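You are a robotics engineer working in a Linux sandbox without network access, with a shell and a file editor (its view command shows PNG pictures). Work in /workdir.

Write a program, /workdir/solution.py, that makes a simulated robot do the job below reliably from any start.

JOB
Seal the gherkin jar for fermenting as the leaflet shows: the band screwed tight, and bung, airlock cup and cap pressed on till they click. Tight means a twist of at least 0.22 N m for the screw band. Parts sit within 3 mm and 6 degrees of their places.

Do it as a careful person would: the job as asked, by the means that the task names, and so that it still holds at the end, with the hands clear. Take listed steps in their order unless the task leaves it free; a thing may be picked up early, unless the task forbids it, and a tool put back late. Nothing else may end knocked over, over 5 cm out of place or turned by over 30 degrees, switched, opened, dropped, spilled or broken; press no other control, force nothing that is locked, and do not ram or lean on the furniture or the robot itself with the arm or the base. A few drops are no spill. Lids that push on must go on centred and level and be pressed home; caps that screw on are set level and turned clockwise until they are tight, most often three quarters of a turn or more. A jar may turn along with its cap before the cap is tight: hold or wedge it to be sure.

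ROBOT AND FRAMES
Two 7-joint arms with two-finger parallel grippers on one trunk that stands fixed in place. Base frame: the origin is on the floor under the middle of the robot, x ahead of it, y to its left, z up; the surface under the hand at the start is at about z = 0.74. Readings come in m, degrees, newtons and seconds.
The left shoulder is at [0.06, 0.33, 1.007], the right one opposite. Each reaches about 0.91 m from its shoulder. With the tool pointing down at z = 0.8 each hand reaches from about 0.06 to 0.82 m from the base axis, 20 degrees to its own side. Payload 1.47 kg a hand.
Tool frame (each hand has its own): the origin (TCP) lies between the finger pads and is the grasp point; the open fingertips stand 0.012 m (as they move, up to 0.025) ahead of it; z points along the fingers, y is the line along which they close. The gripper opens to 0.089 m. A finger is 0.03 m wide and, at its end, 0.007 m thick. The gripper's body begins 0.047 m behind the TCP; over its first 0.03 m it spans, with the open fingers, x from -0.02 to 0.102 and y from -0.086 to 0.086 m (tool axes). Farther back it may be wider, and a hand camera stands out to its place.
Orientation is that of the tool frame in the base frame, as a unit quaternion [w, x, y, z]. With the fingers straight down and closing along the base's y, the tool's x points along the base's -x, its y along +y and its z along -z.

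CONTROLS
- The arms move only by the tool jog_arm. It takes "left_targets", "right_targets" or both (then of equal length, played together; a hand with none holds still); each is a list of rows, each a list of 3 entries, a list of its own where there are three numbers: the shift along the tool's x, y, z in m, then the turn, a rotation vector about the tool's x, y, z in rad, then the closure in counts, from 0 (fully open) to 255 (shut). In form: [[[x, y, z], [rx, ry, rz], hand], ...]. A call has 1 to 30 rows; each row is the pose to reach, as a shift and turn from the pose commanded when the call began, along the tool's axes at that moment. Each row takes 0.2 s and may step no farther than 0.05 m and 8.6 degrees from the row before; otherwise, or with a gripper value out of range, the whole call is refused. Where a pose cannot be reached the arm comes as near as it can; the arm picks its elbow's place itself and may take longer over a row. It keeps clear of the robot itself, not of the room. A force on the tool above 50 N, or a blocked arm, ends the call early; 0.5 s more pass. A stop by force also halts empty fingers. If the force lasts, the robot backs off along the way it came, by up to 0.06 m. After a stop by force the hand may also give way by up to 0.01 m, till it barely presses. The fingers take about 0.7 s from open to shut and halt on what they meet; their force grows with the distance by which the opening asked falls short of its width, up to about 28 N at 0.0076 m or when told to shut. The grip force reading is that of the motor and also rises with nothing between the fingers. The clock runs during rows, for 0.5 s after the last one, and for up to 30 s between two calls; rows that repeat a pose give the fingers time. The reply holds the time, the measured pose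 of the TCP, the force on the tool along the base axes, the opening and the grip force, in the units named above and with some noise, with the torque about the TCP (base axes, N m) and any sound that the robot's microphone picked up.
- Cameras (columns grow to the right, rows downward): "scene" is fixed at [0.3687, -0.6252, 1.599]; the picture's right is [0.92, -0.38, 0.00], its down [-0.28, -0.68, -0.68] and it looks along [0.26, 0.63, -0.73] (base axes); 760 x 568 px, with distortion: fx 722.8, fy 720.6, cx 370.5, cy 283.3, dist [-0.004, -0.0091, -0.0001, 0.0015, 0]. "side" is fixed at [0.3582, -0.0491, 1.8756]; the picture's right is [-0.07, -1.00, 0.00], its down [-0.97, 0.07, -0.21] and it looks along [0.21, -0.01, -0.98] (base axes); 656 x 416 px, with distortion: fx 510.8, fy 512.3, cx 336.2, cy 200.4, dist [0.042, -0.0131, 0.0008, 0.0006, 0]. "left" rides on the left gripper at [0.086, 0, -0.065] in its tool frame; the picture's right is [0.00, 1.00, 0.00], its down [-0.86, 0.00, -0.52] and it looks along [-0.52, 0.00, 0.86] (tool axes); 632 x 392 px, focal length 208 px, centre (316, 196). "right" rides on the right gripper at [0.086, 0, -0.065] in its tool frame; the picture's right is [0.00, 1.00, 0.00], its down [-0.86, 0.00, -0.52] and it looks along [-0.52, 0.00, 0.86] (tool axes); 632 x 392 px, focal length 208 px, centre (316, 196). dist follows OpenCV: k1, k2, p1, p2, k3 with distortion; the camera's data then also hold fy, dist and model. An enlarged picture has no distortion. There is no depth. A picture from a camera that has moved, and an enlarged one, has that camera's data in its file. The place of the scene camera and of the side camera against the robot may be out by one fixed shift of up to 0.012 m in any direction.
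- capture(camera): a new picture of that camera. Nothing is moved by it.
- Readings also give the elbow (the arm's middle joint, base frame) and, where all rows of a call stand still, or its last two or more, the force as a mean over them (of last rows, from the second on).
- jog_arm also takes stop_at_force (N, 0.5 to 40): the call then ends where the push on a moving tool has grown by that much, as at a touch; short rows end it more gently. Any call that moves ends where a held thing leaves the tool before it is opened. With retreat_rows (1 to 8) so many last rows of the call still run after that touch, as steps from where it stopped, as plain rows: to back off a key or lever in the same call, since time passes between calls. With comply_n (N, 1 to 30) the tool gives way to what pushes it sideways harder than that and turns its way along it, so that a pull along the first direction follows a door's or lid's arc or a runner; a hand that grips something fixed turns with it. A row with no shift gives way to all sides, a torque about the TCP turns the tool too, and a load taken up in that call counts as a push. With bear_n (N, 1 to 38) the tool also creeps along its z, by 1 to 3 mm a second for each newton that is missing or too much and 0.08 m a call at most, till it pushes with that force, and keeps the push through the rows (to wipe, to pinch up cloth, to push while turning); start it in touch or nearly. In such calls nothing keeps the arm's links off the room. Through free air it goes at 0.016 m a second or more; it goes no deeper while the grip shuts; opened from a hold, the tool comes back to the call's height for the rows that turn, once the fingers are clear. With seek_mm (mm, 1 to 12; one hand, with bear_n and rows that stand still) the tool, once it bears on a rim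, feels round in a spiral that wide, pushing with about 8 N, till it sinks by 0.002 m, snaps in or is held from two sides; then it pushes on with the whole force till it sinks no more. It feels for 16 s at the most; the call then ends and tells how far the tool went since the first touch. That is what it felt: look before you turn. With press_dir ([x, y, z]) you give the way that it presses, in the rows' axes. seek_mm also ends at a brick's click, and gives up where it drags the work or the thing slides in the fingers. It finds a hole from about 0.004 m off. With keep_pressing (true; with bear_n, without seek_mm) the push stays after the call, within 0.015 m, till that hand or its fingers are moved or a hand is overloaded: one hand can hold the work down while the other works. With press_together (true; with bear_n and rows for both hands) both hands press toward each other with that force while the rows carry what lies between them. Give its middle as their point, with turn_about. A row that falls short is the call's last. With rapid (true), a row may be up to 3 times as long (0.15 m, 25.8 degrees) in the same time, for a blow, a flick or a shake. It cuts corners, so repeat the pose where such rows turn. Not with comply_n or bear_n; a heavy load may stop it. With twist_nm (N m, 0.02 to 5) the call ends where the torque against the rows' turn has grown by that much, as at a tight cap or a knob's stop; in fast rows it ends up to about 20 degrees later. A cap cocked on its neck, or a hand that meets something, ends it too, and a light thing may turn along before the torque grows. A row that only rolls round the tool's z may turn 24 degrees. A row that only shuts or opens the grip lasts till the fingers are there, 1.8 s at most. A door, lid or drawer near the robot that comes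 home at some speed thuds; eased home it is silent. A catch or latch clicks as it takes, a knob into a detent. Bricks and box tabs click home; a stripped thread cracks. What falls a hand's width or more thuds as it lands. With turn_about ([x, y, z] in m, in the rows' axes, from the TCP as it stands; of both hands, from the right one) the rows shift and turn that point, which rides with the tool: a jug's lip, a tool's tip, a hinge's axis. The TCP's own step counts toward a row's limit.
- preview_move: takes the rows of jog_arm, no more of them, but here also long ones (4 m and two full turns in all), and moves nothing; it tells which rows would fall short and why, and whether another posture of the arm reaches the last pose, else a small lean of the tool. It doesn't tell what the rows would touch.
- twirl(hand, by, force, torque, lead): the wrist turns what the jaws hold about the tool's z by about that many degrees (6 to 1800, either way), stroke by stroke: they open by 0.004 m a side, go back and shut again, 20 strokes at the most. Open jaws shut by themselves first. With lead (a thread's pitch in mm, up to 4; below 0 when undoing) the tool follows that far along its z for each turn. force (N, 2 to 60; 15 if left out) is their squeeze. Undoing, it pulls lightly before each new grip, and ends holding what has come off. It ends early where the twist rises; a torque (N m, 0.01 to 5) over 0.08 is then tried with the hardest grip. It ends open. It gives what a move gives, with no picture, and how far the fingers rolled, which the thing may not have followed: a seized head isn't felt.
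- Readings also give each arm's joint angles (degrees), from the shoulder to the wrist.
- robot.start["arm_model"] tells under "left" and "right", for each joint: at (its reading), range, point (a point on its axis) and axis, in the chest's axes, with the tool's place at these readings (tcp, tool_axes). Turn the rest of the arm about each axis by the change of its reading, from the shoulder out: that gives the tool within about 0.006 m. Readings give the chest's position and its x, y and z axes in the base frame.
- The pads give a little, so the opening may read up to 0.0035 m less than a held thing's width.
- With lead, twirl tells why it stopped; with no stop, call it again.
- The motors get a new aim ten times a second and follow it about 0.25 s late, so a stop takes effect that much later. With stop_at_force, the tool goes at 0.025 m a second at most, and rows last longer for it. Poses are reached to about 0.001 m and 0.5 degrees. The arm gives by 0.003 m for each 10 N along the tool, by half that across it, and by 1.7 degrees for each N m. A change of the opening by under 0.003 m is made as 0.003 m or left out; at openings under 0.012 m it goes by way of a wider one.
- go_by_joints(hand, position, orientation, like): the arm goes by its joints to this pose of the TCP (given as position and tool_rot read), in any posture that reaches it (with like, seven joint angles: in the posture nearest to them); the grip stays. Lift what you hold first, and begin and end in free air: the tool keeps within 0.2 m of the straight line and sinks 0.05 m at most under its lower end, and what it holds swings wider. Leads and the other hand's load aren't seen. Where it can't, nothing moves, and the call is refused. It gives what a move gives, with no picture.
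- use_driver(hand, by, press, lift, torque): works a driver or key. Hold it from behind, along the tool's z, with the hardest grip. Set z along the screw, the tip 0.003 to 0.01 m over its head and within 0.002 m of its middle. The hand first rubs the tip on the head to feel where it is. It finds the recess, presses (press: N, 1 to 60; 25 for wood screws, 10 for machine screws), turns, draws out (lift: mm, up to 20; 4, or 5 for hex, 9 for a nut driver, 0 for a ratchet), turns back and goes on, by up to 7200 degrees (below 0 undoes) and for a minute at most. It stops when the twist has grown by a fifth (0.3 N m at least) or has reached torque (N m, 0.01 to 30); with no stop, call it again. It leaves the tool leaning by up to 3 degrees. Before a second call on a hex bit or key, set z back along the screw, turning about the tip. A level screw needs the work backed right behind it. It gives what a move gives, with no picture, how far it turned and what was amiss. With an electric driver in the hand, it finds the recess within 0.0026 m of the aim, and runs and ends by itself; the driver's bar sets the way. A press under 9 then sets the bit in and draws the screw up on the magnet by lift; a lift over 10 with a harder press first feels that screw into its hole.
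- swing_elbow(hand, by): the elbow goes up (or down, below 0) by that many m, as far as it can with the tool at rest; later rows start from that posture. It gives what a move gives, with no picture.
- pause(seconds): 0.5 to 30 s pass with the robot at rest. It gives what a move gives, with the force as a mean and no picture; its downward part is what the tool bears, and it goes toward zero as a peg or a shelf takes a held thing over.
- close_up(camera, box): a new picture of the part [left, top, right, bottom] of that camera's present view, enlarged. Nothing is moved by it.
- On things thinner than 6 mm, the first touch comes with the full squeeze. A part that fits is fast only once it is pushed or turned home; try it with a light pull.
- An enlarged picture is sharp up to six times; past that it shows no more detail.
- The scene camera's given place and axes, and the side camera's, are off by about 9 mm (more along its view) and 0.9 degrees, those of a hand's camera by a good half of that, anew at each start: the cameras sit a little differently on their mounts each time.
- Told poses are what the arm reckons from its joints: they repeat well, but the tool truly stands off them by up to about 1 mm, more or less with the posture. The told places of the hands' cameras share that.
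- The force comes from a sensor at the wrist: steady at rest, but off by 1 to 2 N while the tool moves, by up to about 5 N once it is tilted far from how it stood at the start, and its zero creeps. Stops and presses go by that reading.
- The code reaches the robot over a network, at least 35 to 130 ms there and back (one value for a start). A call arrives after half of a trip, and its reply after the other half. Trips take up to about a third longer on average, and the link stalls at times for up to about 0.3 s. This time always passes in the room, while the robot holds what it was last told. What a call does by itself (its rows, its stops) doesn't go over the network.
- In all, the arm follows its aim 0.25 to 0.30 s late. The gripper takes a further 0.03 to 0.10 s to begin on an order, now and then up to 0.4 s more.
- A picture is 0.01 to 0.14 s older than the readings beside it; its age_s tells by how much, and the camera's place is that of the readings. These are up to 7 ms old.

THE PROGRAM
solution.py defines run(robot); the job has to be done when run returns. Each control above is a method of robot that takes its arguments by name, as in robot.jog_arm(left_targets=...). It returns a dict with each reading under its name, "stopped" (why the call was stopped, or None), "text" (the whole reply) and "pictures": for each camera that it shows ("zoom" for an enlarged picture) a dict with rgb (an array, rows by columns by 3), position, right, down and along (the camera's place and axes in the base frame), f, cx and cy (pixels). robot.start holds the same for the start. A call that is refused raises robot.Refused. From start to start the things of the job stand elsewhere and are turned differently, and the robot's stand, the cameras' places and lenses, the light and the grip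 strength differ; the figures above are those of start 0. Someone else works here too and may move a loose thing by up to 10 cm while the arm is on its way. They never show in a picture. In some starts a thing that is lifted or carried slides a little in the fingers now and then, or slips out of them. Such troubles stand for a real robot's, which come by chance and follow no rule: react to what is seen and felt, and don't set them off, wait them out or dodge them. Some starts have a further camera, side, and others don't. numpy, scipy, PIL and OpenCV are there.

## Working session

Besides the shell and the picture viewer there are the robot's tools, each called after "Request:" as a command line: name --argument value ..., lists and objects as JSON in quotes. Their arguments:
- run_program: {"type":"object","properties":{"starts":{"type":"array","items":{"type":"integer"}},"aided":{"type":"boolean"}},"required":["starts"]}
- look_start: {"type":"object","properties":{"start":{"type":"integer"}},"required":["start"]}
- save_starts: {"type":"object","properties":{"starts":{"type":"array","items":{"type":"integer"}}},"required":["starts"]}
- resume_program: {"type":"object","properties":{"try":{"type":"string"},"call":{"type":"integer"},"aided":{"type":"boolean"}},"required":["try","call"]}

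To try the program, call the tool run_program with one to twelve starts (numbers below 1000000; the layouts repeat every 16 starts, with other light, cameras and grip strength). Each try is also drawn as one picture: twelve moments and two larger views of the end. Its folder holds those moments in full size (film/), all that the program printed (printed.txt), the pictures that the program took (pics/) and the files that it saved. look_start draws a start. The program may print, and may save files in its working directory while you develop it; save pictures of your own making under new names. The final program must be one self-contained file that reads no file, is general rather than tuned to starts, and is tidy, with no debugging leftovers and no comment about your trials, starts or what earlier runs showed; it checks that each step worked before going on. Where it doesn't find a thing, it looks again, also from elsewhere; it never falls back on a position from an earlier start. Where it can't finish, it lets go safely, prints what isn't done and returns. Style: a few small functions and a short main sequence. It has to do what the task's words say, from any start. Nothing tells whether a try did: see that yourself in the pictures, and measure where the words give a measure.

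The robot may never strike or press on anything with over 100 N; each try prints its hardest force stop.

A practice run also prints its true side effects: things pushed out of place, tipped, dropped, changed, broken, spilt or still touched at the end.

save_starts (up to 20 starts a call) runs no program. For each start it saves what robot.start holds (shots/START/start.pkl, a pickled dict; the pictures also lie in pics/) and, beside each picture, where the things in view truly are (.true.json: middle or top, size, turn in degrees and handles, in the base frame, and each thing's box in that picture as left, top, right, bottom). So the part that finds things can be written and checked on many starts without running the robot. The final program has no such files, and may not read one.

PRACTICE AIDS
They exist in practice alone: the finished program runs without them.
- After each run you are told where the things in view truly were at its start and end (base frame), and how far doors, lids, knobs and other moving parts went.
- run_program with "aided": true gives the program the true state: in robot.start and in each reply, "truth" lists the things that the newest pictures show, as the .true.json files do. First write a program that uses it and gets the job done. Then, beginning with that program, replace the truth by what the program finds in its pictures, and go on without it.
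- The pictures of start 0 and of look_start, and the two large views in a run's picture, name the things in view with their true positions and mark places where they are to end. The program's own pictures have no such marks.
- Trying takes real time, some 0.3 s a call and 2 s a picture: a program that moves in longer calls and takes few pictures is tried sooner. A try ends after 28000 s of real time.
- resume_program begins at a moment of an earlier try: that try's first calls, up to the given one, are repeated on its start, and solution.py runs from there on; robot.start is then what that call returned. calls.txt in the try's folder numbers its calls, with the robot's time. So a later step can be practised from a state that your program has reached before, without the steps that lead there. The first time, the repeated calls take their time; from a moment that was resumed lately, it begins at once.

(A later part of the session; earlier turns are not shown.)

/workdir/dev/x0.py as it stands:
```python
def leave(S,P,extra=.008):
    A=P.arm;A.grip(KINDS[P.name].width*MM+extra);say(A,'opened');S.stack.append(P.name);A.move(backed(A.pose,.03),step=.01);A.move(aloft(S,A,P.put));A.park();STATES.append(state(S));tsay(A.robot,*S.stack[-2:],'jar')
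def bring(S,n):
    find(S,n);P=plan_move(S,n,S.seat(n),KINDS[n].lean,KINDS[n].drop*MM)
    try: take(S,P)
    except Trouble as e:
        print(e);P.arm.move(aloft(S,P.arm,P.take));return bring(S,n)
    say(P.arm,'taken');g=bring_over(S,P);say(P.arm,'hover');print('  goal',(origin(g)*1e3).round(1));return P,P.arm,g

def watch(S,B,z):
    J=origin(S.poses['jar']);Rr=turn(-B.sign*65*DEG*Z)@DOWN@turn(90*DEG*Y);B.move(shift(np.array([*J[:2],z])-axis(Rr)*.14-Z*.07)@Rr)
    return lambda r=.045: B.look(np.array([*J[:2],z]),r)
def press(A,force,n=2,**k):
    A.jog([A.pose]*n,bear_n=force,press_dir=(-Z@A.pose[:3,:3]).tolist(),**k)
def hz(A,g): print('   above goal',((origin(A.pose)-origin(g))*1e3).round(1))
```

```bash
cd /workdir && sed -n 1250,1620p solution.py; ls runs/053_start1012; cat runs/053_start1012/printed.txt
```

```text
    return jar_stands(scene) and near < 0.647 and far < 0.85


def jar_spots(scene, hemmed):
    """Places on the board that are handy for the jar, best first, and how far it has to be lifted on the way."""
    start = origin(scene.poses["jar"]) * [1, 1, 0] + BOARD * Z
    spots = apply(scene.board, lattice(span(0.075, 0.005), span(0.24, 0.005), [0]))
    near, far = scene.from_shoulders(spots)
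    free = scene.from_things(np.linspace(start, spots, 25) + 0.008 * Z, "jar") - size("jar")[0]
    blocked = free.min(0) < np.minimum(free[0] - MM, 0.005)
    crowding = 0
    for name in scene.poses.keys() - scene.stack:
        point = middle(name, scene.poses[name])
        wanted = 0.3 if name == hemmed else np.interp(scene.from_shoulders(point)[0], [0.55, 0.75], [0.1, 0.17])
        crowding += np.maximum(wanted - norm(spots - point), 0)
    costs = 0.3 * norm(spots - start) + np.maximum(far - 0.65, 0) + 2 * crowding + 0.15 * blocked
    good = (near < 0.641) & (far < 0.83) & (free[-1] > 0.008)
    return [(spots[k], 0.055 if blocked[k] else 0.004) for k in np.argsort(costs) if good[k]]


def move_jar(scene, hemmed=None):
    """Stand the jar within reach of both hands, out of the way of the loose parts and far from one that it hems in."""
    jar, sag = scene.poses["jar"], 0.006
    sunk = BOARD - jar[2, 3] + size("jar")[0] * norm(axis(jar)[:2])
    laden = any(scene.is_over_jar(name, scene.poses[name]) for name in scene.poses.keys() - scene.stack)
    for spot, lift in jar_spots(scene, hemmed)[:60:10]:
        if laden or jar_is_handy(scene) and norm(spot - origin(jar)) < 0.015:
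            break
        if plan := plan_move(scene, "jar", [shift(spot)], (80, 90) if "cup" in scene.stack else (0, 60)):
            grasp(scene, plan)
            plan.arm.move(raised(plan.take, lift + sunk + sag), raised(plan.put, lift + sag), step=0.005)
            plan.arm.move(plan.put, step=0.002)
            let_go(scene, plan)
            scene.poses["jar"] = sight(scene, plan.arm, "jar", shift(spot)).pose
            plan.arm.move(scene.aloft(plan.arm, plan.put))
            break
    if not jar_stands(scene):
        raise Trouble("the jar doesn't stand upright on the board")
    scene.centre_on(mouth("jar", scene.poses["jar"]))


def stage(scene, name):
    """Move a part to a spot where it is easier to take; tells whether that could be done."""
    if plan := plan_staging(scene, name):
        goal = plan.put @ plan.hold
        take(scene, plan)
        set_down(scene, plan, goal)
    return plan is not None


# ---------------------------------------------------------------- fitting a part

GOES_ON = {"weight": "jar", "seal": "jar", "lid": "seal", "band": "lid",
           "bung": "lid", "cup": "bung", "bell": "cup", "cap": "cup"}

# The opening of the jaws that press a part home, and the force.
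PRESSES = {"seal": (0.036, 35), "lid": (0.012, 20), "bung": (0.008, 38), "cup": (0.018, 38), "cap": (0.014, 38)}
CLICKING, LOOSE = ("bung", "cup", "cap"), ("weight", "seal", "bell")
TIGHT = 0.33  # N m, well over the 0.22 that is asked


def over_stack(scene, plan, height):
    """The tool's pose that has the part over its seat, and that high over all that is on the jar."""
    seat = scene.seat(plan.name)
    return raised(aim(plan, seat), scene.top() - seat[2, 3] + height)


def measure_stack(scene, plan):
    """Measure the jar's place by what a part goes on, with the hand as it is when it brings that part."""
    arm, base = plan.arm, GOES_ON[plan.name]
    arm.move(arm.leaned(over_stack(scene, plan, 0.04)))
    scene.centre_on(mouth(base, sight(scene, arm, base, scene.seat(base), level=base != "cup").pose))


def look_ahead(scene, plan):
    """Measure the jar with the empty hand, so that the part needn't be held up meanwhile."""
    arm = plan.arm
    scene.use(arm)
    arm.move(scene.aloft(arm, plan.put))
    arm.grip(plan.width + SPARE)
    measure_stack(scene, plan)
    arm.move(scene.aloft(arm, plan.put))


def fetch(scene, name):
    """Get a part into a hand so that it can be fitted; if need be, by way of the other hand or a better spot."""
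    staged = False
    for _ in range(4):
        if plan := plan_fitting(scene, name):
            look_ahead(scene, plan)
            take(scene, plan)
            return plan
        if tipped(scene.poses[name]) and name != "cup" and (plans := plan_passing(scene, name)):
            look_ahead(scene, plans[1])
            pass_over(scene, *plans)
            return plans[1]
        staged = not staged and stage(scene, name)
        if not staged:
            move_jar(scene, hemmed=name)
        find(scene, name)
    raise Trouble(f"no hand can take the {name} as it lies")


def lower_in(scene, plan):
    """Lower the held part into its place; tells whether it went in."""
    name, arm, kind = plan.name, plan.arm, KINDS[plan.name]
    check_hold(plan)
    home = aim(plan, scene.seat(name))
    arm.settle(over_stack(scene, plan, 0.006))
    met = arm.touch(raised(home, -3 * MM), force=2, step=MM)
    for options in ({"rows": 8}, {"rows": 2, "seek_mm": 3}):
        if name not in LOOSE and arm.pose[2, 3] - home[2, 3] > (kind.proud - 1) * MM:
            arm.press(10, **options)
    return met and arm.pose[2, 3] - home[2, 3] < max(kind.proud, kind.drop + 3) * MM


def put_on(scene, plan):
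    """Carry the held part over the jar, and leave it in its place."""
    name, arm = plan.name, plan.arm
    carry(scene, plan, over_stack(scene, plan, 0.02))
    for _ in range(3):
        if lower_in(scene, plan):
            if name not in LOOSE:
                scene.centre_on(origin(arm.pose @ plan.hold))
            return let_go(scene, plan)
        arm.move(raised(arm.pose, 0.03))
        measure_stack(scene, plan)
    raise Trouble(f"the {name} doesn't go into its place")


def is_on(scene, name):
    """Whether the part was last seen in its place, if perhaps not yet pressed or screwed home."""
    off = inverse(scene.seat(name)) @ scene.poses[name]
    return norm(off[:2, 3]) < 0.005 and abs(off[2, 3]) < (KINDS[name].proud + 1.5) * MM and tilt(off) < 10


def hand_over_jar(scene, height, gap):
    """Bring the nearer hand upright over the jar; gives it and its pose with the fingertips at that height."""
    point = origin(scene.poses["jar"]) + (height + fingertip(gap)) * Z
    arm = scene.arms_for(point)[0]
    hand = arm.facing(point) @ DOWN
    scene.use(arm)
    scene.lift(arm)
    arm.move(scene.aloft(arm, hand))
    arm.grip(gap)
    arm.settle(raised(hand, max(scene.top() - BOARD - height, 0) + 0.018))
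    return arm, hand


def centre_seal(scene):
    """The seal is as wide as the neck, so closing the jaws on both, from two sides, centres it."""
    arm, hand = hand_over_jar(scene, 0.142, 0.066)
    for twist in (45, -45):
        arm.touch(hand @ turn(twist * DEG * Z))
        arm.grip(0.051)
        arm.grip(0.066)
    scene.centre_on(origin(arm.pose))


def press_home(scene, name):
    """Press a part down with the fingertips, till it clicks if it is one that does."""
    def is_home():
        return name not in CLICKING or any(arm.clicks for arm in scene.arms)

    gap, most = PRESSES[name]
    arm, hand = hand_over_jar(scene, KINDS[name].seat * MM + size(name)[1], gap)
    if not arm.touch(raised(hand, -0.005), step=2 * MM):
        raise Trouble(f"the {name} isn't under the fingertips")
    for force in reversed(range(most, 0, -10)):  # The push grows by steps, or the hand would lunge as the part gives.
        if "passed its limit" not in arm.text:
            arm.press(force)
    if not is_home():
        arm.press(most, rows=30)
    arm.jog([raised(arm.pose, 0.02)] * 4)
    arm.move(arm.leaned(backed(hand)))
    if not is_home():
        raise Trouble(f"the {name} didn't click")


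def hold_jar(arm, hand):
    """Grip the jar's shoulder from the side."""
    arm.grip(0.09)
    arm.move(*way_out(hand)[:0:-1])
    if arm.touch(way_out(hand)[0], force=4):
        raise Trouble("the fingers met something on their way to the jar")
    arm.touch(hand, force=6)
    arm.grip(0.075)


def way_out(hand):
    return [raised(hand @ shift(-back * Z), up) for back, up in ((0, 0.008), (0.09, 0.008), (0.12, 0.1))]


def turn_band(arm, start):
    """Turn the band, stroke by stroke, till it is tight. The first stroke also pushes it onto the thread."""
    for stroke in range(12):
        arm.grip(0.05)
        push = MM * Z * (stroke == 0)
        arm.jog([arm.pose @ turn(5 * k * DEG * Z) @ shift(min(k, 4) * push) for k in range(1, 21)], twist_nm=0.15)
        stiff = arm.stopped
        arm.grip(0.071)
        arm.move(shift(origin(arm.pose) - origin(start)) @ start)
        if stiff and tighten(arm):
            return
    raise Trouble("the band doesn't get tight")


def tighten(arm):
    """Turn on by single degrees; tells whether the twist came up to what is wanted."""
    slack, twist = arm.torque[2], 0
    arm.grip(0)
    for _ in range(15):
        arm.jog([arm.pose @ turn(DEG * Z)])
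        twist = arm.torque[2] - slack
        if twist > TIGHT:
            break
    arm.grip(0.071)
    return twist > TIGHT


def screw_band(scene):
    """One hand holds the jar while the other turns the band."""
    arm, hand = hand_over_jar(scene, 0.145, 0.071)
    holder, = set(scene.arms) - {arm}
    frame = holder.facing(origin(hand)) @ turn(holder.sign * 45 * DEG * Z)
    start = frame @ turn(50 * DEG * Z) @ DOWN
    hold = raised(frame, BOARD + 0.126 - frame[2, 3]) @ DOWN @ turn(90 * DEG * Y) @ shift(-0.003 * Z)
    arm.settle(raised(start, 0.03))
    if arm.touch(start):
        raise Trouble("the fingers met something on their way to the band")
    try:
        hold_jar(holder, hold)
        turn_band(arm, start)
    finally:
        holder.grip(0.09)
        holder.move(*way_out(holder.pose))
        scene.park(holder)
    arm.move(backed(start), backed(hand))


def check_seat(scene, name, home=True):
    """Look from close by whether a part sits level and at its height; or, before it is home, nearly so."""
    seat = scene.seat(name)
    proud, lean = (3.5 * MM, 6) if home else ((KINDS[name].proud + 1.5) * MM, 10)
    arm = scene.arms_for(origin(seat))[0]
    scene.use(arm)
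    scene.lift(arm)
    arm.move(arm.leaned(arm.facing([*seat[:2, 3], scene.top() + 0.07]) @ DOWN))
    fit = sight(scene, arm, name, raised(seat, 0 if home else proud / 2))
    scene.poses[name] = fit.pose
    if evidence(scene, name, fit) < FAIR or abs(fit.pose[2, 3] - seat[2, 3]) > proud or tilt(fit.pose) > lean:
        raise Trouble(f"the {name} isn't seated")
    if home and name not in ("weight", "bell"):
        scene.centre_on(middle(name, fit.pose))


def slide_bell(arm, top, way):
    """Reach into the cup with the fingers' corners and drag the bell by its top, with a turn so that it doesn't tip."""
    hover = arm.pose
    hand = arm.facing(top) @ turn(-15 * DEG * Z) @ DOWN @ turn(45 * DEG * Y) @ shift([0.0155, 0, -fingertip(0)])
    arm.grip(0.003)
    arm.move(raised(hand, 0.04), raised(hand, 0.01))
    arm.touch(raised(hand, -0.003), force=2, step=0.5 * MM)
    arm.jog([raised(arm.pose, -0.003)] * 3)
    arm.jog([shift(k * way) @ turn(k * 30 * DEG * Z, top) @ arm.pose for k in np.minimum(np.arange(1, 16) / 12, 1)])
    arm.jog([raised(arm.pose, 0.002 * k) for k in range(1, 8)])
    arm.move(raised(arm.pose, 0.03), hover)
    arm.grip(0.03)


def centre_bell(scene):
    """The bell slides the last bit by itself and may land against the cup's wall."""
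    arm = scene.arms_for(origin(scene.seat("bell")))[0]
    for limit in (1.6, 1.6, 2, 2, 2.5):
        views = close_views(scene, arm, "bell", scene.seat("bell"))
        top, centre = (mouth(name, fit_near([name], views, scene.seat(name), level=True).pose)
                       for name in ("bell", "cup"))
        way = (centre - top) * [1, 1, 0]
        if norm(way) < limit * MM:
            return
        slide_bell(arm, top, unit(way) * min(norm(way), 3 * MM))
    raise Trouble("the bell stays off centre")


def fit_on(scene, name):
    if name == PARTS[0] or not jar_is_handy(scene):
        move_jar(scene)
    scene.centre_on(mouth("jar", scene.poses["jar"]))
    if not is_on(scene, name):
        for arm in scene.arms:
            arm.clicks = 0
        put_on(scene, fetch(scene, name))
    scene.stack.append(name)
    if name not in LOOSE:
        check_seat(scene, name, home=False)
    if name == "seal":
        centre_seal(scene)
    if name == "band":
        screw_band(scene)
    if name in PRESSES:
        press_home(scene, name)
    check_seat(scene, name)
    if name == "bell":
        centre_bell(scene)
    for arm in scene.arms:
        scene.park(arm)


# ---------------------------------------------------------------- the job

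def put_away(scene, plan):
    """Set a held part down at the nearest place that the arm manages: a free spot, or where it was taken."""
    name, arm, taken = plan.name, plan.arm, scene.poses[plan.name]
    goals = [goal for tip in resting_tips(scene, name) for goal in resting_poses(scene, name, tip)]
    goals += [] if scene.is_over_jar(name, taken) else [taken]
    for goal in sorted(goals, key=lambda goal: norm((middle(name, goal) - origin(arm.pose))[:2]).round(2)):
        put = approach(scene, arm, name, goal, inverse(plan.hold), plan.width + SPARE, 0)
        if put is not None and arm.is_holding():
            try:
                set_down(scene, replace(plan, put=put), goal, doubt=extent(name))
            except Trouble:
                scene.park(arm)


def empty_hand(arm):
    """Lower whatever a hand holds till it rests on something, and loosen the fingers."""
    with suppress(Trouble):
        if arm.is_holding():
            arm.touch(raised(arm.pose, TABLE - arm.pose[2, 3]))
    with suppress(Trouble):
        arm.grip(arm.gap + 0.004)
    arm.load = ()


def clear_hands(scene):
    """Draw both hands back; one that still holds a part goes last, and puts it away."""
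    carrier = scene.carried and scene.carried.arm
    for arm in sorted(scene.arms, key=lambda arm: arm is carrier):
        arm.update()
        if arm is carrier and arm.is_holding():
            put_away(scene, scene.carried)
        empty_hand(arm)
        scene.park(arm)
    scene.carried = None


def keep_trying(scene, name):
    for attempt in range(8):
        try:
            if attempt or name not in scene.poses:
                find(scene, "jar")
                find(scene, name)
            return fit_on(scene, name)
        except Trouble as trouble:
            print(f"{name}: {trouble}")
            clear_hands(scene)
            scene.stack = [part for part in scene.stack if part != name]
    raise Trouble(f"the {name} could not be fitted")


def run(robot):
    scene = Scene(robot)
    try:
        survey(scene)
        for name in PARTS:
            keep_trying(scene, name)
        print("The jar is sealed.")
    except Trouble as trouble:
        print(f"Stopped: {trouble}. Not fitted: {', '.join(name for name in PARTS if name not in scene.stack)}.")
    finally:
        clear_hands(scene)
calls.txt
film.png
printed.txt
solution.py
lid: the lid isn't in the fingers
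The jar is sealed.
```

```bash
cd /workdir && ls runs | sed 's/.*start//' | sort -n | uniq | tr '\n' ' '; echo; ls dev pics | head -100; nproc; free -g | head -2; df -h /workdir | tail -1
```

```text
0 1 5 8 9 13 14 15 16 17 18 19 20 22 23 24 25 26 27 28 32 33 34 35 36 37 38 39 40 41 42 43 45 48 49 50 51 52 53 54 55 56 57 58 59 60 66 67 68 71 72 73 74 75 76 77 78 79 80 81 82 85 86 87 88 89 90 91 92 96 99 100 102 104 105 106 107 108 109 110 111 112 114 115 116 118 119 120 121 122 123 124 125 128 129 131 133 135 136 137 138 139 140 142 143 1008 1010 1011 1012 1015 1016 1017 1018 1019 1020 1021 1023 
dev:
aims.py
b1.py
b2.py
b3.py
b4.py
base0.py
bello.py
boards.pkl
cal.pkl
cal.py
cal2.pkl
cal2.py
dbg.py
e1.py
e2.py
e3.py
e4.py
e5.py
e6.py
e7.py
e8.py
f1.pkl
f1.py
f2.pkl
f2.py
f3.py
g1.py
g2.py
g3.py
g4.py
g5.py
holds.py
j1.py
j2.py
j3.py
last.py
lib.py
map.py
mont.py
pick.py
prof.py
sec.sh
show.py
st1.py
st2.py
st3.py
sub.py
sv.py
tr.sh
x0.py
x1.py
x2.py
x3.py
x4.py
x5.py
x6.py
x7.py
x8.py
x9.py

pics:
all_scene0.png
all_scene1.png
all_side0.png
all_side1.png
ends.png
hand.png
m.png
m2.png
parts.png
2
               total        used        free      shared  buff/cache   available
Mem:               3           0           3           0           0           3
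/dev/vda        252G  3.4G   78G   5% /
```

Request:
run_program --starts '[1009,1013,1014,1022,2001,2005,2006,2014,2002,2008,2011,2015]' --aided false

```text
start 1009: the program ran to its end; ended at 1078 s after 742 calls; force stops 0; side effects: none; picture: runs/054_start1009/film.png
truly, at the start (base frame, m): gherkin jar middle [0.653, -0.105, 0.829], turned 75.0 degrees; pickle weight middle [0.458, -0.141, 0.751], turned -42.0 degrees; rubber jar seal middle [0.437, 0.124, 0.745], turned 102.0 degrees; holed jar lid middle [0.67, 0.045, 0.764], turned 89.0 degrees; airlock bell middle [0.72, -0.29, 0.777], turned 21.0 degrees; screw band middle [0.597, 0.245, 0.763], turned -145.0 degrees; rubber bung middle [0.533, 0.024, 0.764], turned -89.0 degrees; airlock cup middle [0.593, 0.076, 0.771], turned 155.0 degrees; airlock cap middle [0.537, -0.339, 0.761], turned -94.0 degrees
truly, at the end (base frame, m): gherkin jar middle [0.569, -0.076, 0.829], turned 85.0 degrees; pickle weight middle [0.569, -0.076, 0.889], turned -6.0 degrees; rubber jar seal middle [0.569, -0.076, 0.902], turned 77.0 degrees; holed jar lid middle [0.569, -0.076, 0.911], turned 95.0 degrees; airlock bell middle [0.57, -0.075, 0.969], turned 77.0 degrees; screw band middle [0.569, -0.076, 0.903], turned 0.0 degrees; rubber bung middle [0.569, -0.076, 0.921], turned -135.0 degrees; airlock cup middle [0.569, -0.076, 0.956], turned 141.0 degrees; airlock cap middle [0.569, -0.076, 0.993], turned -5.0 degrees
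lid: the lid isn't in the fingers
The jar is sealed.

start 1013: the program ran to its end; ended at 1038 s after 667 calls; force stops 0; side effects: none; picture: runs/054_start1013/film.png
truly, at the start (base frame, m): gherkin jar middle [0.632, -0.08, 0.829], turned 38.0 degrees; pickle weight middle [0.5, -0.087, 0.765], turned 16.0 degrees; rubber jar seal middle [0.509, 0.051, 0.759], turned 80.0 degrees; holed jar lid middle [0.673, 0.054, 0.764], turned -111.0 degrees; airlock bell middle [0.713, -0.317, 0.777], turned 164.0 degrees; screw band middle [0.641, 0.209, 0.763], turned -113.0 degrees; rubber bung middle [0.492, -0.253, 0.764], turned -12.0 degrees; airlock cup middle [0.611, -0.189, 0.771], turned 21.0 degrees; airlock cap middle [0.534, -0.408, 0.747], turned -18.0 degrees; pickling board middle [0.604, -0.078, 0.755], turned -88.0 degrees
truly, at the end (base frame, m): gherkin jar middle [0.603, -0.066, 0.829], turned 48.0 degrees; pickle weight middle [0.604, -0.066, 0.889], turned -114.0 degrees; rubber jar seal middle [0.603, -0.066, 0.902], turned 61.0 degrees; holed jar lid middle [0.603, -0.066, 0.911], turned -142.0 degrees; airlock bell middle [0.602, -0.066, 0.969], turned -139.0 degrees; screw band middle [0.603, -0.066, 0.903], turned 32.0 degrees; rubber bung middle [0.603, -0.066, 0.921], turned 5.0 degrees; airlock cup middle [0.603, -0.066, 0.956], turned 178.0 degrees; airlock cap middle [0.603, -0.066, 0.993], turned 88.0 degrees
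The jar is sealed.

start 1014: the program ran to its end; ended at 1040 s after 699 calls; force stops 0; side effects: none; picture: runs/054_start1014/film.png
truly, at the start (base frame, m): gherkin jar middle [0.67, 0.037, 0.829], turned -107.0 degrees; pickle weight middle [0.496, 0.229, 0.751], turned -68.0 degrees; rubber jar seal middle [0.604, 0.303, 0.759], turned -147.0 degrees; holed jar lid middle [0.751, 0.137, 0.764], turned 90.0 degrees; airlock bell middle [0.75, -0.159, 0.777], turned 76.0 degrees; screw band middle [0.769, 0.378, 0.763], turned 13.0 degrees; rubber bung middle [0.502, -0.079, 0.75], turned -147.0 degrees; airlock cup middle [0.766, -0.024, 0.771], turned 106.0 degrees; airlock cap middle [0.501, 0.11, 0.747], turned -170.0 degrees
truly, at the end (base frame, m): gherkin jar middle [0.588, 0.041, 0.829], turned -111.0 degrees; pickle weight middle [0.59, 0.041, 0.889], turned -89.0 degrees; rubber jar seal middle [0.588, 0.041, 0.902], turned 178.0 degrees; holed jar lid middle [0.588, 0.041, 0.911], turned 84.0 degrees; airlock bell middle [0.588, 0.04, 0.969], turned 141.0 degrees; screw band middle [0.588, 0.041, 0.903], turned 159.0 degrees; rubber bung middle [0.588, 0.041, 0.921], turned -163.0 degrees; airlock cup middle [0.588, 0.041, 0.956], turned 172.0 degrees; airlock cap middle [0.587, 0.041, 0.993], turned 152.0 degrees
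The jar is sealed.

start 1022: the program ran to its end; ended at 1137 s after 742 calls; force stops 0; side effects: none; picture: runs/054_start1022/film.png
truly, at the start (base frame, m): gherkin jar middle [0.661, -0.003, 0.829], turned -13.0 degrees; pickle weight middle [0.55, 0.036, 0.765], turned -136.0 degrees; rubber jar seal middle [0.593, 0.259, 0.759], turned -22.0 degrees; holed jar lid middle [0.64, 0.16, 0.764], turned -1.0 degrees; airlock bell middle [0.699, -0.292, 0.777], turned 27.0 degrees; screw band middle [0.755, 0.238, 0.763], turned 30.0 degrees; rubber bung middle [0.599, -0.138, 0.764], turned 123.0 degrees; airlock cup middle [0.752, -0.146, 0.771], turned -66.0 degrees; airlock cap middle [0.515, -0.255, 0.761], turned 148.0 degrees
truly, at the end (base frame, m): gherkin jar middle [0.626, -0.029, 0.829], turned -13.0 degrees; pickle weight middle [0.627, -0.028, 0.889], turned 143.0 degrees; rubber jar seal middle [0.626, -0.029, 0.902], turned -42.0 degrees; holed jar lid middle [0.627, -0.029, 0.911], turned -11.0 degrees; airlock bell middle [0.626, -0.028, 0.969], turned 56.0 degrees; screw band middle [0.626, -0.029, 0.903], turned 172.0 degrees; rubber bung middle [0.627, -0.029, 0.921], turned 123.0 degrees; airlock cup middle [0.627, -0.029, 0.956], turned 173.0 degrees; airlock cap middle [0.627, -0.029, 0.993], turned 131.0 degrees
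band: the left arm was stopped in row 8 (left hand): the held thing left the tool; the commanded pose is now the measured one
The jar is sealed.

start 2001: the program ran to its end; ended at 1035 s after 668 calls; force stops 0; side effects: none; picture: runs/054_start2001/film.png
truly, at the start (base frame, m): gherkin jar middle [0.653, -0.105, 0.829], turned 75.0 degrees; pickle weight middle [0.458, -0.141, 0.751], turned -42.0 degrees; rubber jar seal middle [0.437, 0.124, 0.745], turned 102.0 degrees; holed jar lid middle [0.67, 0.045, 0.764], turned 89.0 degrees; airlock bell middle [0.72, -0.29, 0.777], turned 21.0 degrees; screw band middle [0.597, 0.245, 0.763], turned -145.0 degrees; rubber bung middle [0.533, 0.024, 0.764], turned -89.0 degrees; airlock cup middle [0.593, 0.076, 0.771], turned 155.0 degrees; airlock cap middle [0.537, -0.339, 0.761], turned -94.0 degrees
truly, at the end (base frame, m): gherkin jar middle [0.567, -0.078, 0.829], turned 85.0 degrees; pickle weight middle [0.568, -0.077, 0.889], turned -3.0 degrees; rubber jar seal middle [0.567, -0.078, 0.902], turned 82.0 degrees; holed jar lid middle [0.568, -0.077, 0.911], turned 80.0 degrees; airlock bell middle [0.568, -0.076, 0.969], turned 77.0 degrees; screw band middle [0.567, -0.078, 0.903], turned 0.0 degrees; rubber bung middle [0.568, -0.077, 0.921], turned -135.0 degrees; airlock cup middle [0.568, -0.077, 0.956], turned 143.0 degrees; airlock cap middle [0.568, -0.077, 0.993], turned -58.0 degrees
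The jar is sealed.

start 2005: the program ran to its end; ended at 1145 s after 788 calls; force stops 0; side effects: none; picture: runs/054_start2005/film.png
truly, at the start (base frame, m): gherkin jar middle [0.632, -0.08, 0.829], turned 38.0 degrees; pickle weight middle [0.5, -0.087, 0.765], turned 16.0 degrees; rubber jar seal middle [0.509, 0.051, 0.759], turned 80.0 degrees; holed jar lid middle [0.673, 0.054, 0.764], turned -111.0 degrees; airlock bell middle [0.713, -0.317, 0.777], turned 164.0 degrees; screw band middle [0.641, 0.209, 0.763], turned -113.0 degrees; rubber bung middle [0.492, -0.253, 0.764], turned -12.0 degrees; airlock cup middle [0.611, -0.189, 0.771], turned 21.0 degrees; airlock cap middle [0.534, -0.408, 0.747], turned -18.0 degrees; pickling board middle [0.604, -0.078, 0.755], turned -88.0 degrees
truly, at the end (base frame, m): gherkin jar middle [0.567, -0.036, 0.829], turned 49.0 degrees; pickle weight middle [0.567, -0.036, 0.889], turned 75.0 degrees; rubber jar seal middle [0.567, -0.036, 0.902], turned 80.0 degrees; holed jar lid middle [0.567, -0.036, 0.911], turned -132.0 degrees; airlock bell middle [0.567, -0.036, 0.969], turned -145.0 degrees; screw band middle [0.567, -0.036, 0.903], turned 31.0 degrees; rubber bung middle [0.567, -0.036, 0.921], turned 11.0 degrees; airlock cup middle [0.567, -0.036, 0.956], turned 180.0 degrees; airlock cap middle [0.567, -0.036, 0.993], turned 91.0 degrees
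weight: the weight isn't in the fingers
The jar is sealed.

start 2006: the program ran to its end; ended at 997 s after 664 calls; force stops 1, the hardest at 79 N; side effects: none; picture: runs/054_start2006/film.png
truly, at the start (base frame, m): gherkin jar middle [0.67, 0.037, 0.829], turned -107.0 degrees; pickle weight middle [0.496, 0.229, 0.751], turned -68.0 degrees; rubber jar seal middle [0.604, 0.303, 0.759], turned -147.0 degrees; holed jar lid middle [0.751, 0.137, 0.764], turned 90.0 degrees; airlock bell middle [0.75, -0.159, 0.777], turned 76.0 degrees; screw band middle [0.769, 0.378, 0.763], turned 13.0 degrees; rubber bung middle [0.502, -0.079, 0.75], turned -147.0 degrees; airlock cup middle [0.766, -0.024, 0.771], turned 106.0 degrees; airlock cap middle [0.501, 0.11, 0.747], turned -170.0 degrees; pickling board middle [0.66, 0.1, 0.755], turned -90.0 degrees
truly, at the end (base frame, m): gherkin jar middle [0.587, 0.039, 0.829], turned -111.0 degrees; pickle weight middle [0.588, 0.039, 0.889], turned -91.0 degrees; rubber jar seal middle [0.587, 0.039, 0.902], turned 178.0 degrees; holed jar lid middle [0.587, 0.039, 0.911], turned 80.0 degrees; airlock bell middle [0.587, 0.038, 0.969], turned 108.0 degrees; screw band middle [0.587, 0.039, 0.903], turned 157.0 degrees; rubber bung middle [0.587, 0.039, 0.921], turned -158.0 degrees; airlock cup middle [0.586, 0.039, 0.956], turned 169.0 degrees; airlock cap middle [0.586, 0.039, 0.993], turned 157.0 degrees
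The jar is sealed.

start 2014: the program ran to its end; ended at 1054 s after 676 calls; force stops 0; side effects: none; picture: runs/054_start2014/film.png
truly, at the start (base frame, m): gherkin jar middle [0.661, -0.003, 0.829], turned -13.0 degrees; pickle weight middle [0.55, 0.036, 0.765], turned -136.0 degrees; rubber jar seal middle [0.593, 0.259, 0.759], turned -22.0 degrees; holed jar lid middle [0.64, 0.16, 0.764], turned -1.0 degrees; airlock bell middle [0.699, -0.292, 0.777], turned 27.0 degrees; screw band middle [0.755, 0.238, 0.763], turned 30.0 degrees; rubber bung middle [0.599, -0.138, 0.764], turned 123.0 degrees; airlock cup middle [0.752, -0.146, 0.771], turned -66.0 degrees; airlock cap middle [0.515, -0.255, 0.761], turned 148.0 degrees; pickling board middle [0.638, -0.031, 0.755], turned -93.0 degrees
truly, at the end (base frame, m): gherkin jar middle [0.627, -0.027, 0.829], turned -33.0 degrees; pickle weight middle [0.628, -0.026, 0.889], turned 144.0 degrees; rubber jar seal middle [0.627, -0.027, 0.902], turned -44.0 degrees; holed jar lid middle [0.628, -0.027, 0.911], turned -11.0 degrees; airlock bell middle [0.628, -0.027, 0.969], turned 56.0 degrees; screw band middle [0.627, -0.027, 0.903], turned -174.0 degrees; rubber bung middle [0.628, -0.027, 0.921], turned 123.0 degrees; airlock cup middle [0.628, -0.027, 0.956], turned -178.0 degrees; airlock cap middle [0.627, -0.027, 0.993], turned 165.0 degrees
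The jar is sealed.

start 2002: the program ran to its end; ended at 1252 s after 818 calls; force stops 0; side effects: none; picture: runs/054_start2002/film.png
truly, at the start (base frame, m): gherkin jar middle [0.69, 0.148, 0.829], turned 118.0 degrees; pickle weight middle [0.493, 0.069, 0.765], turned 33.0 degrees; rubber jar seal middle [0.477, 0.338, 0.754], turned -91.0 degrees; holed jar lid middle [0.602, 0.275, 0.764], turned 28.0 degrees; airlock bell middle [0.693, -0.209, 0.777], turned 53.0 degrees; screw band middle [0.708, 0.311, 0.763], turned 158.0 degrees; rubber bung middle [0.541, -0.182, 0.764], turned 153.0 degrees; airlock cup middle [0.697, -0.095, 0.771], turned 36.0 degrees; airlock cap middle [0.469, -0.072, 0.758], turned -168.0 degrees; pickling board middle [0.61, 0.071, 0.755], turned -92.0 degrees
truly, at the end (base frame, m): gherkin jar middle [0.594, 0.042, 0.829], turned 108.0 degrees; pickle weight middle [0.593, 0.041, 0.889], turned 172.0 degrees; rubber jar seal middle [0.594, 0.042, 0.902], turned 5.0 degrees; holed jar lid middle [0.594, 0.042, 0.911], turned 9.0 degrees; airlock bell middle [0.595, 0.042, 0.969], turned -127.0 degrees; screw band middle [0.594, 0.042, 0.903], turned -59.0 degrees; rubber bung middle [0.594, 0.042, 0.921], turned -15.0 degrees; airlock cup middle [0.594, 0.042, 0.956], turned -169.0 degrees; airlock cap middle [0.594, 0.042, 0.993], turned 167.0 degrees
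bung: the bung isn't where it should be
bell: the right arm was stopped in row 5 (right hand): the held thing left the tool; the commanded pose is now the measured one
The jar is sealed.

start 2008: the program ran to its end; ended at 1083 s after 711 calls; force stops 0; side effects: none; picture: runs/054_start2008/film.png
truly, at the start (base frame, m): gherkin jar middle [0.759, 0.273, 0.829], turned -142.0 degrees; pickle weight middle [0.52, 0.396, 0.76], turned -126.0 degrees; rubber jar seal middle [0.522, 0.024, 0.755], turned -170.0 degrees; holed jar lid middle [0.773, 0.151, 0.764], turned -67.0 degrees; airlock bell middle [0.698, -0.169, 0.777], turned 22.0 degrees; screw band middle [0.71, 0.409, 0.76], turned 164.0 degrees; rubber bung middle [0.63, 0.0, 0.764], turned -122.0 degrees; airlock cup middle [0.774, 0.077, 0.771], turned 40.0 degrees; airlock cap middle [0.533, -0.145, 0.761], turned 124.0 degrees; pickling board middle [0.66, 0.1, 0.755], turned -90.0 degrees
truly, at the end (base frame, m): gherkin jar middle [0.59, 0.131, 0.829], turned -163.0 degrees; pickle weight middle [0.591, 0.131, 0.889], turned -169.0 degrees; rubber jar seal middle [0.59, 0.131, 0.902], turned -24.0 degrees; holed jar lid middle [0.59, 0.131, 0.911], turned -77.0 degrees; airlock bell middle [0.59, 0.132, 0.969], turned 57.0 degrees; screw band middle [0.59, 0.131, 0.903], turned -99.0 degrees; rubber bung middle [0.591, 0.131, 0.921], turned -158.0 degrees; airlock cup middle [0.59, 0.131, 0.956], turned -141.0 degrees; airlock cap middle [0.59, 0.131, 0.993], turned 152.0 degrees
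The jar is sealed.

start 2011: the program ran to its end; ended at 1052 s after 716 calls; force stops 0; side effects: none; picture: runs/054_start2011/film.png
truly, at the start (base frame, m): gherkin jar middle [0.643, 0.025, 0.829], turned -92.0 degrees; pickle weight middle [0.557, -0.132, 0.765], turned -177.0 degrees; rubber jar seal middle [0.585, 0.28, 0.759], turned 73.0 degrees; holed jar lid middle [0.701, 0.12, 0.764], turned 168.0 degrees; airlock bell middle [0.756, -0.319, 0.751], turned 176.0 degrees; screw band middle [0.761, 0.327, 0.762], turned -162.0 degrees; rubber bung middle [0.554, -0.003, 0.764], turned -123.0 degrees; airlock cup middle [0.74, 0.024, 0.771], turned 152.0 degrees; airlock cap middle [0.613, -0.21, 0.761], turned 178.0 degrees; pickling board middle [0.658, 0.025, 0.755], turned -92.0 degrees
truly, at the end (base frame, m): gherkin jar middle [0.589, 0.107, 0.829], turned -81.0 degrees; pickle weight middle [0.589, 0.106, 0.889], turned -157.0 degrees; rubber jar seal middle [0.589, 0.107, 0.902], turned 52.0 degrees; holed jar lid middle [0.589, 0.106, 0.911], turned 178.0 degrees; airlock bell middle [0.589, 0.106, 0.969], turned -43.0 degrees; screw band middle [0.589, 0.107, 0.903], turned -76.0 degrees; rubber bung middle [0.589, 0.106, 0.921], turned -72.0 degrees; airlock cup middle [0.589, 0.106, 0.956], turned 172.0 degrees; airlock cap middle [0.589, 0.106, 0.993], turned -151.0 degrees
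bell: the bell isn't seated
The jar is sealed.

start 2015: the program ran to its end; ended at 1161 s after 787 calls; force stops 0; side effects: none; picture: runs/054_start2015/film.png
truly, at the start (base frame, m): gherkin jar middle [0.704, 0.048, 0.829], turned 161.0 degrees; pickle weight middle [0.507, 0.257, 0.765], turned -73.0 degrees; rubber jar seal middle [0.537, 0.001, 0.759], turned -162.0 degrees; holed jar lid middle [0.7, 0.204, 0.764], turned 140.0 degrees; airlock bell middle [0.598, -0.238, 0.777], turned 27.0 degrees; screw band middle [0.679, 0.304, 0.763], turned -111.0 degrees; rubber bung middle [0.443, 0.018, 0.75], turned -39.0 degrees; airlock cup middle [0.586, -0.17, 0.771], turned -142.0 degrees; airlock cap middle [0.452, -0.049, 0.747], turned 31.0 degrees; pickling board middle [0.613, 0.021, 0.755], turned -90.0 degrees
truly, at the end (base frame, m): gherkin jar middle [0.544, 0.11, 0.829], turned 161.0 degrees; pickle weight middle [0.545, 0.11, 0.889], turned -83.0 degrees; rubber jar seal middle [0.544, 0.11, 0.902], turned -156.0 degrees; holed jar lid middle [0.545, 0.11, 0.911], turned 130.0 degrees; airlock bell middle [0.545, 0.111, 0.969], turned 95.0 degrees; screw band middle [0.544, 0.11, 0.903], turned 43.0 degrees; rubber bung middle [0.545, 0.11, 0.921], turned -1.0 degrees; airlock cup middle [0.545, 0.11, 0.956], turned -169.0 degrees; airlock cap middle [0.545, 0.11, 0.993], turned 33.0 degrees
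seal: the seal isn't where it should be
The jar is sealed.
```

```bash
cd /workdir && cat dev/last.py; cat dev/mont.py; ls runs/054_start2006 runs/054_start2006/film; ls runs/054_start2006/pics | tail -20; head -5 runs/054_start2006/calls.txt; grep -n -i -E "stop|limit" runs/054_start2006/calls.txt | head -40; cat mk.sh; cat dev/dbg.py
```

```text
from lib import *
r=sorted(glob.glob('/workdir/runs/*'))[-1] if len(sys.argv)<2 or sys.argv[1]=='-' else sorted(glob.glob('/workdir/runs/'+sys.argv[1].replace('_','_start')+('' if '_' in sys.argv[1] else '*')))[0]
L=load(r.split('/')[-1]);I=range(len(L)) if len(sys.argv)<3 else eval('np.r_['+sys.argv[2]+']');I=[i%len(L) for i in I if i<len(L)];c=int(sys.argv[3]) if len(sys.argv)>3 else 7
def im(l):
    i=overlay(lv(dict(l,load=()) if 'check_h' in l['tag'] else l),part_model([l['fit'][0]] if isinstance(l['fit'][0],str) else l['fit'][0]),l['fit'][1]) if 'fit' in l and len(sys.argv)<5 else l['pic']['rgb']
    return i[:,100:532] if c>3 else i
mont([im(L[i]) for i in I],'m',c,min(1500//c,632),[f"{i} {L[i]['tag']}" for i in I])
import pickle,numpy as np,cv2
def load(run): return pickle.load(open(f'/workdir/runs/{run}/log.pkl','rb'))
def mont(ims,name,cols=4,w=None,labels=None):
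    h=max(i.shape[0] for i in ims);W=max(i.shape[1] for i in ims)
    k=1 if w is None else w/W
    h=int(round(h*k));W=int(round(W*k));rows=(len(ims)+cols-1)//cols
    out=np.zeros((rows*h,cols*W,3),np.uint8)
    for n,i in enumerate(ims):
        i=cv2.resize(i,(min(W,int(round(i.shape[1]*k))),min(h,int(round(i.shape[0]*k)))),interpolation=cv2.INTER_AREA).copy()
        if labels: cv2.putText(i,str(labels[n]),(2,12),0,.42,(255,255,0),1,cv2.LINE_AA)
        out[n//cols*h:n//cols*h+i.shape[0],n%cols*W:n%cols*W+i.shape[1]]=i
    cv2.imwrite(f'/workdir/pics/{name}.png',out[...,::-1])
runs/054_start2006:
calls.txt
film
film.png
pics
printed.txt
solution.py

runs/054_start2006/film:
00_0s.png
01_34s.png
02_76s.png
03_115s.png
04_176s.png
05_244s.png
06_342s.png
07_472s.png
08_649s.png
09_762s.png
10_894s.png
11_997s.png
648_zoom.json
648_zoom.png
650_zoom.json
650_zoom.png
657_zoom.json
657_zoom.png
659_zoom.json
659_zoom.png
668_zoom.json
668_zoom.png
670_zoom.json
670_zoom.png
684_zoom.json
684_zoom.png
686_zoom.json
686_zoom.png
708_zoom.json
708_zoom.png
710_zoom.json
710_zoom.png
1 1.1 s pause
2 2.3 s pause
3 5.6 s go_by_joints
4 9.1 s go_by_joints
5 11.1 s jog_arm
#!/bin/bash
cd /workdir; cat src/*.py ${1:+dev/x0.py dev/$1.py} dev/dbg.py > solution.py; python -m pyflakes solution.py 2>/dev/null | grep -v redefinition

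# ---- development only
import pickle,time,traceback
np.set_printoptions(precision=4,suppress=True,linewidth=170)
_out=open('out.txt','w');_print=print
def print(*a): _print(*a,file=_out,flush=True)
LOG=[];TAG=['']
NAMES={'gherkin jar':'jar','pickle weight':'weight','rubber jar seal':'seal','holed jar lid':'lid','screw band':'band','rubber bung':'bung','airlock cup':'cup','airlock bell':'bell','airlock cap':'cap'}
_pic=Arm.picture;_read=Arm.read
def _picture(s,box=None):
    v=_pic(s,box);v.n=len(LOG);LOG.append(dict(tag=TAG[0],side=s.side,pic=dict(rgb=v.rgb.astype(np.uint8),f=v.f,cx=v.centre[0]+.5,cy=v.centre[1]+.5),hand=v.hand,mount=s.mount,gap=v.gap,load=v.load));return v
def _rd(s,r): _read(s,r);s.reply=r
Arm.picture=_picture;Arm.read=_rd
def say(s,tag=''):
    print(f"{s.reply['t']:.0f}",tag,s.side[0],(origin(s.pose)*1e3).round(1),'F',np.round(s.reply[s.side+'_wrist_force'],1),'T',s.torque.round(3),'gap',s.gap,s.reply[s.side+'_gripper_force'],[l.split('; the commanded')[0].replace('the force on the tool changed by as much as was asked','touch') for l in s.text.split('\n') if not l.startswith(('left_','right_','chest','t:')) and 'joints allow' not in l])
def truth(robot):
    T={}
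    for c in ('side','scene'):
        try: t=robot.capture(camera=c).get('truth') or []
        except robot.Refused: continue
        T.update({NAMES[x['name']]:x for x in t if x['name'] in NAMES})
    return T
def tsay(robot,*names):
    T=truth(robot);print('   TRUE',[(n,T[n]['centre'],T[n]['yaw'],T[n]['tilt']) for n in names if n in T])
_fp=fit_part
def fit_part(names,views,poses,shifts,**k):
    name=names[0]
    import inspect as I
    t=time.process_time();f=_fp(names,views,poses,shifts,**k);who=I.stack()[1].function;who=I.stack()[2].function if who=='fit_near' else {'inspect':'rough'}.get(who,who)
    FITS.append(dict(name=names,who=who,views=[v.n for v in views],own=bool(np.allclose(views[0].hand,np.eye(4))),poses=poses,shifts=shifts,k=k,pose=f.pose,share=f.share))
    for v in views*(who!='right_way_round'): LOG[v.n]['tag']=f'{who[:7]} {name} {f.share:.2f}';LOG[v.n]['fit']=(names,v.hand@inverse(v.hand)@f.pose if not FITS[-1]['own'] else LOG[v.n]['hand']@f.pose)
    if who in('rough','right_way_round'): return f
    p0=poses[len(poses)//2];print(f'  #{views[0].n}',who,name,(middle(name,f.pose)*1e3).round(1),'d',((middle(name,f.pose)-middle(name,p0))*1e3).round(1),f'tilt {angle(axis(f.pose),Z)/DEG:.1f} da {angle(axis(f.pose),axis(p0))/DEG:.1f} sh {f.share:.2f} {time.process_time()-t:.1f}s');return f
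FITS=[]
_pm=plan_move;_pp=plan_passing
def pd(p): return p and f"{p.arm.side} pitch {180-angle(axis(p.hold),Z)/DEG:.0f} w {p.width*1e3:.0f} hold {(origin(p.hold)*1e3).round(1)} to {origin(p.put@p.hold).round(2)} lean/twist {[(round(norm(l)/DEG),round(w/DEG)) for l,w,_ in map(p.arm.lean_and_twist,(p.take,p.put))]}"
def plan_move(scene,name,goals,*a,**k):
    t=time.process_time();p=_pm(scene,name,goals,*a,**k);print('PLAN',name,a,pd(p),f'{time.process_time()-t:.1f}s');return p
def plan_passing(scene,name):
    t=time.process_time();p=_pp(scene,name);print('PASS',name,p and '\n     '.join(map(pd,p)),f'{time.process_time()-t:.1f}s');return p
def state(S): return dict(board=S.board,leaflet=S.leaflet,poses=dict(S.poses),stack=list(S.stack),mounts=[a.mount for a in S.arms],t=max(a.reply['t'] for a in S.arms))
STATES=[]
def restore(robot,run,i=-1):
    S=Scene(robot);d=pickle.load(open(f'/workdir/runs/{run}/fits.pkl','rb'))[1][i];S.board,S.leaflet,S.poses,S.stack=d['board'],d['leaflet'],d['poses'],d['stack']
    for a,m in zip(S.arms,d['mounts']): a.mount=m
    return S
_grip=Arm.grip
def _g(s,gap):
    _grip(s,gap)
    if s.gap>gap+.002 and gap!=.05: say(s,'grip')
Arm.grip=_g
def cnt(gap): return int(round((89.8-gap)/.355))
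_run=run
def run(robot):
    try: _run(robot)
    except Exception: print(traceback.format_exc()[-700:]);_print(traceback.format_exc()[-150:])
    finally: pickle.dump(LOG,open('log.pkl','wb'));pickle.dump((FITS,STATES),open('fits.pkl','wb'))
_jog=Arm.jog
def _j(s,poses,**o):
    _jog(s,poses,**o)
    if s.stopped or 'heard' in s.text or o.get('bear_n',0)>1:
        import inspect as I
        say(s,I.stack()[1].function+'<'+I.stack()[2].function+f' left {(s.pose[2,3]-poses[-1][2,3])*1e3:.1f}')
Arm.jog=_j
_ti=tighten
def tighten(arm):
    g=arm.grip;arm.grip=lambda gap:(gap and say(arm,'tight'),_grip(arm,gap));r=_ti(arm);del arm.grip;return r
_fo=fit_on
def fit_on(S,n):
    STATES.append(state(S));print('==',n,'state',len(STATES)-1,'t',STATES[-1]['t'])
    try: _fo(S,n)
    finally:
        if S.arms[0].robot.start.get('truth') is not None: tsay(S.arms[0].robot,n,'jar')
_rw=right_way_round
def right_way_round(n,V,f):
    g=_rw(n,V,f)
    if g is not f: print('  flipped',n,round(f.score),round(g.score),f'{g.share:.2f}')
    return g

_rd2=Arm.read
def _rd3(s,r):
    _rd2(s,r);j=np.array(r[s.side+'_joint angles']);e=r[s.side+'_elbow'];odd=(abs(j[4])>100,abs(j[0])>140 or abs(j[2])>150,e[2]<1.03)
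    if odd!=getattr(s,'odd',(False,)*3): print(f"  POSTURE {r['t']:.0f}",s.side[0],j.round().astype(int),e[2],origin(s.pose).round(2))
    s.odd=odd
    if 'leant' in s.text: print('LEANT',r['t'],re.findall('.*leant.*',s.text))
Arm.read=_rd3
_sb=slide_bell
def slide_bell(arm,top,way): print('  SLIDE',(way*1e3).round(1));_sb(arm,top,way)
```

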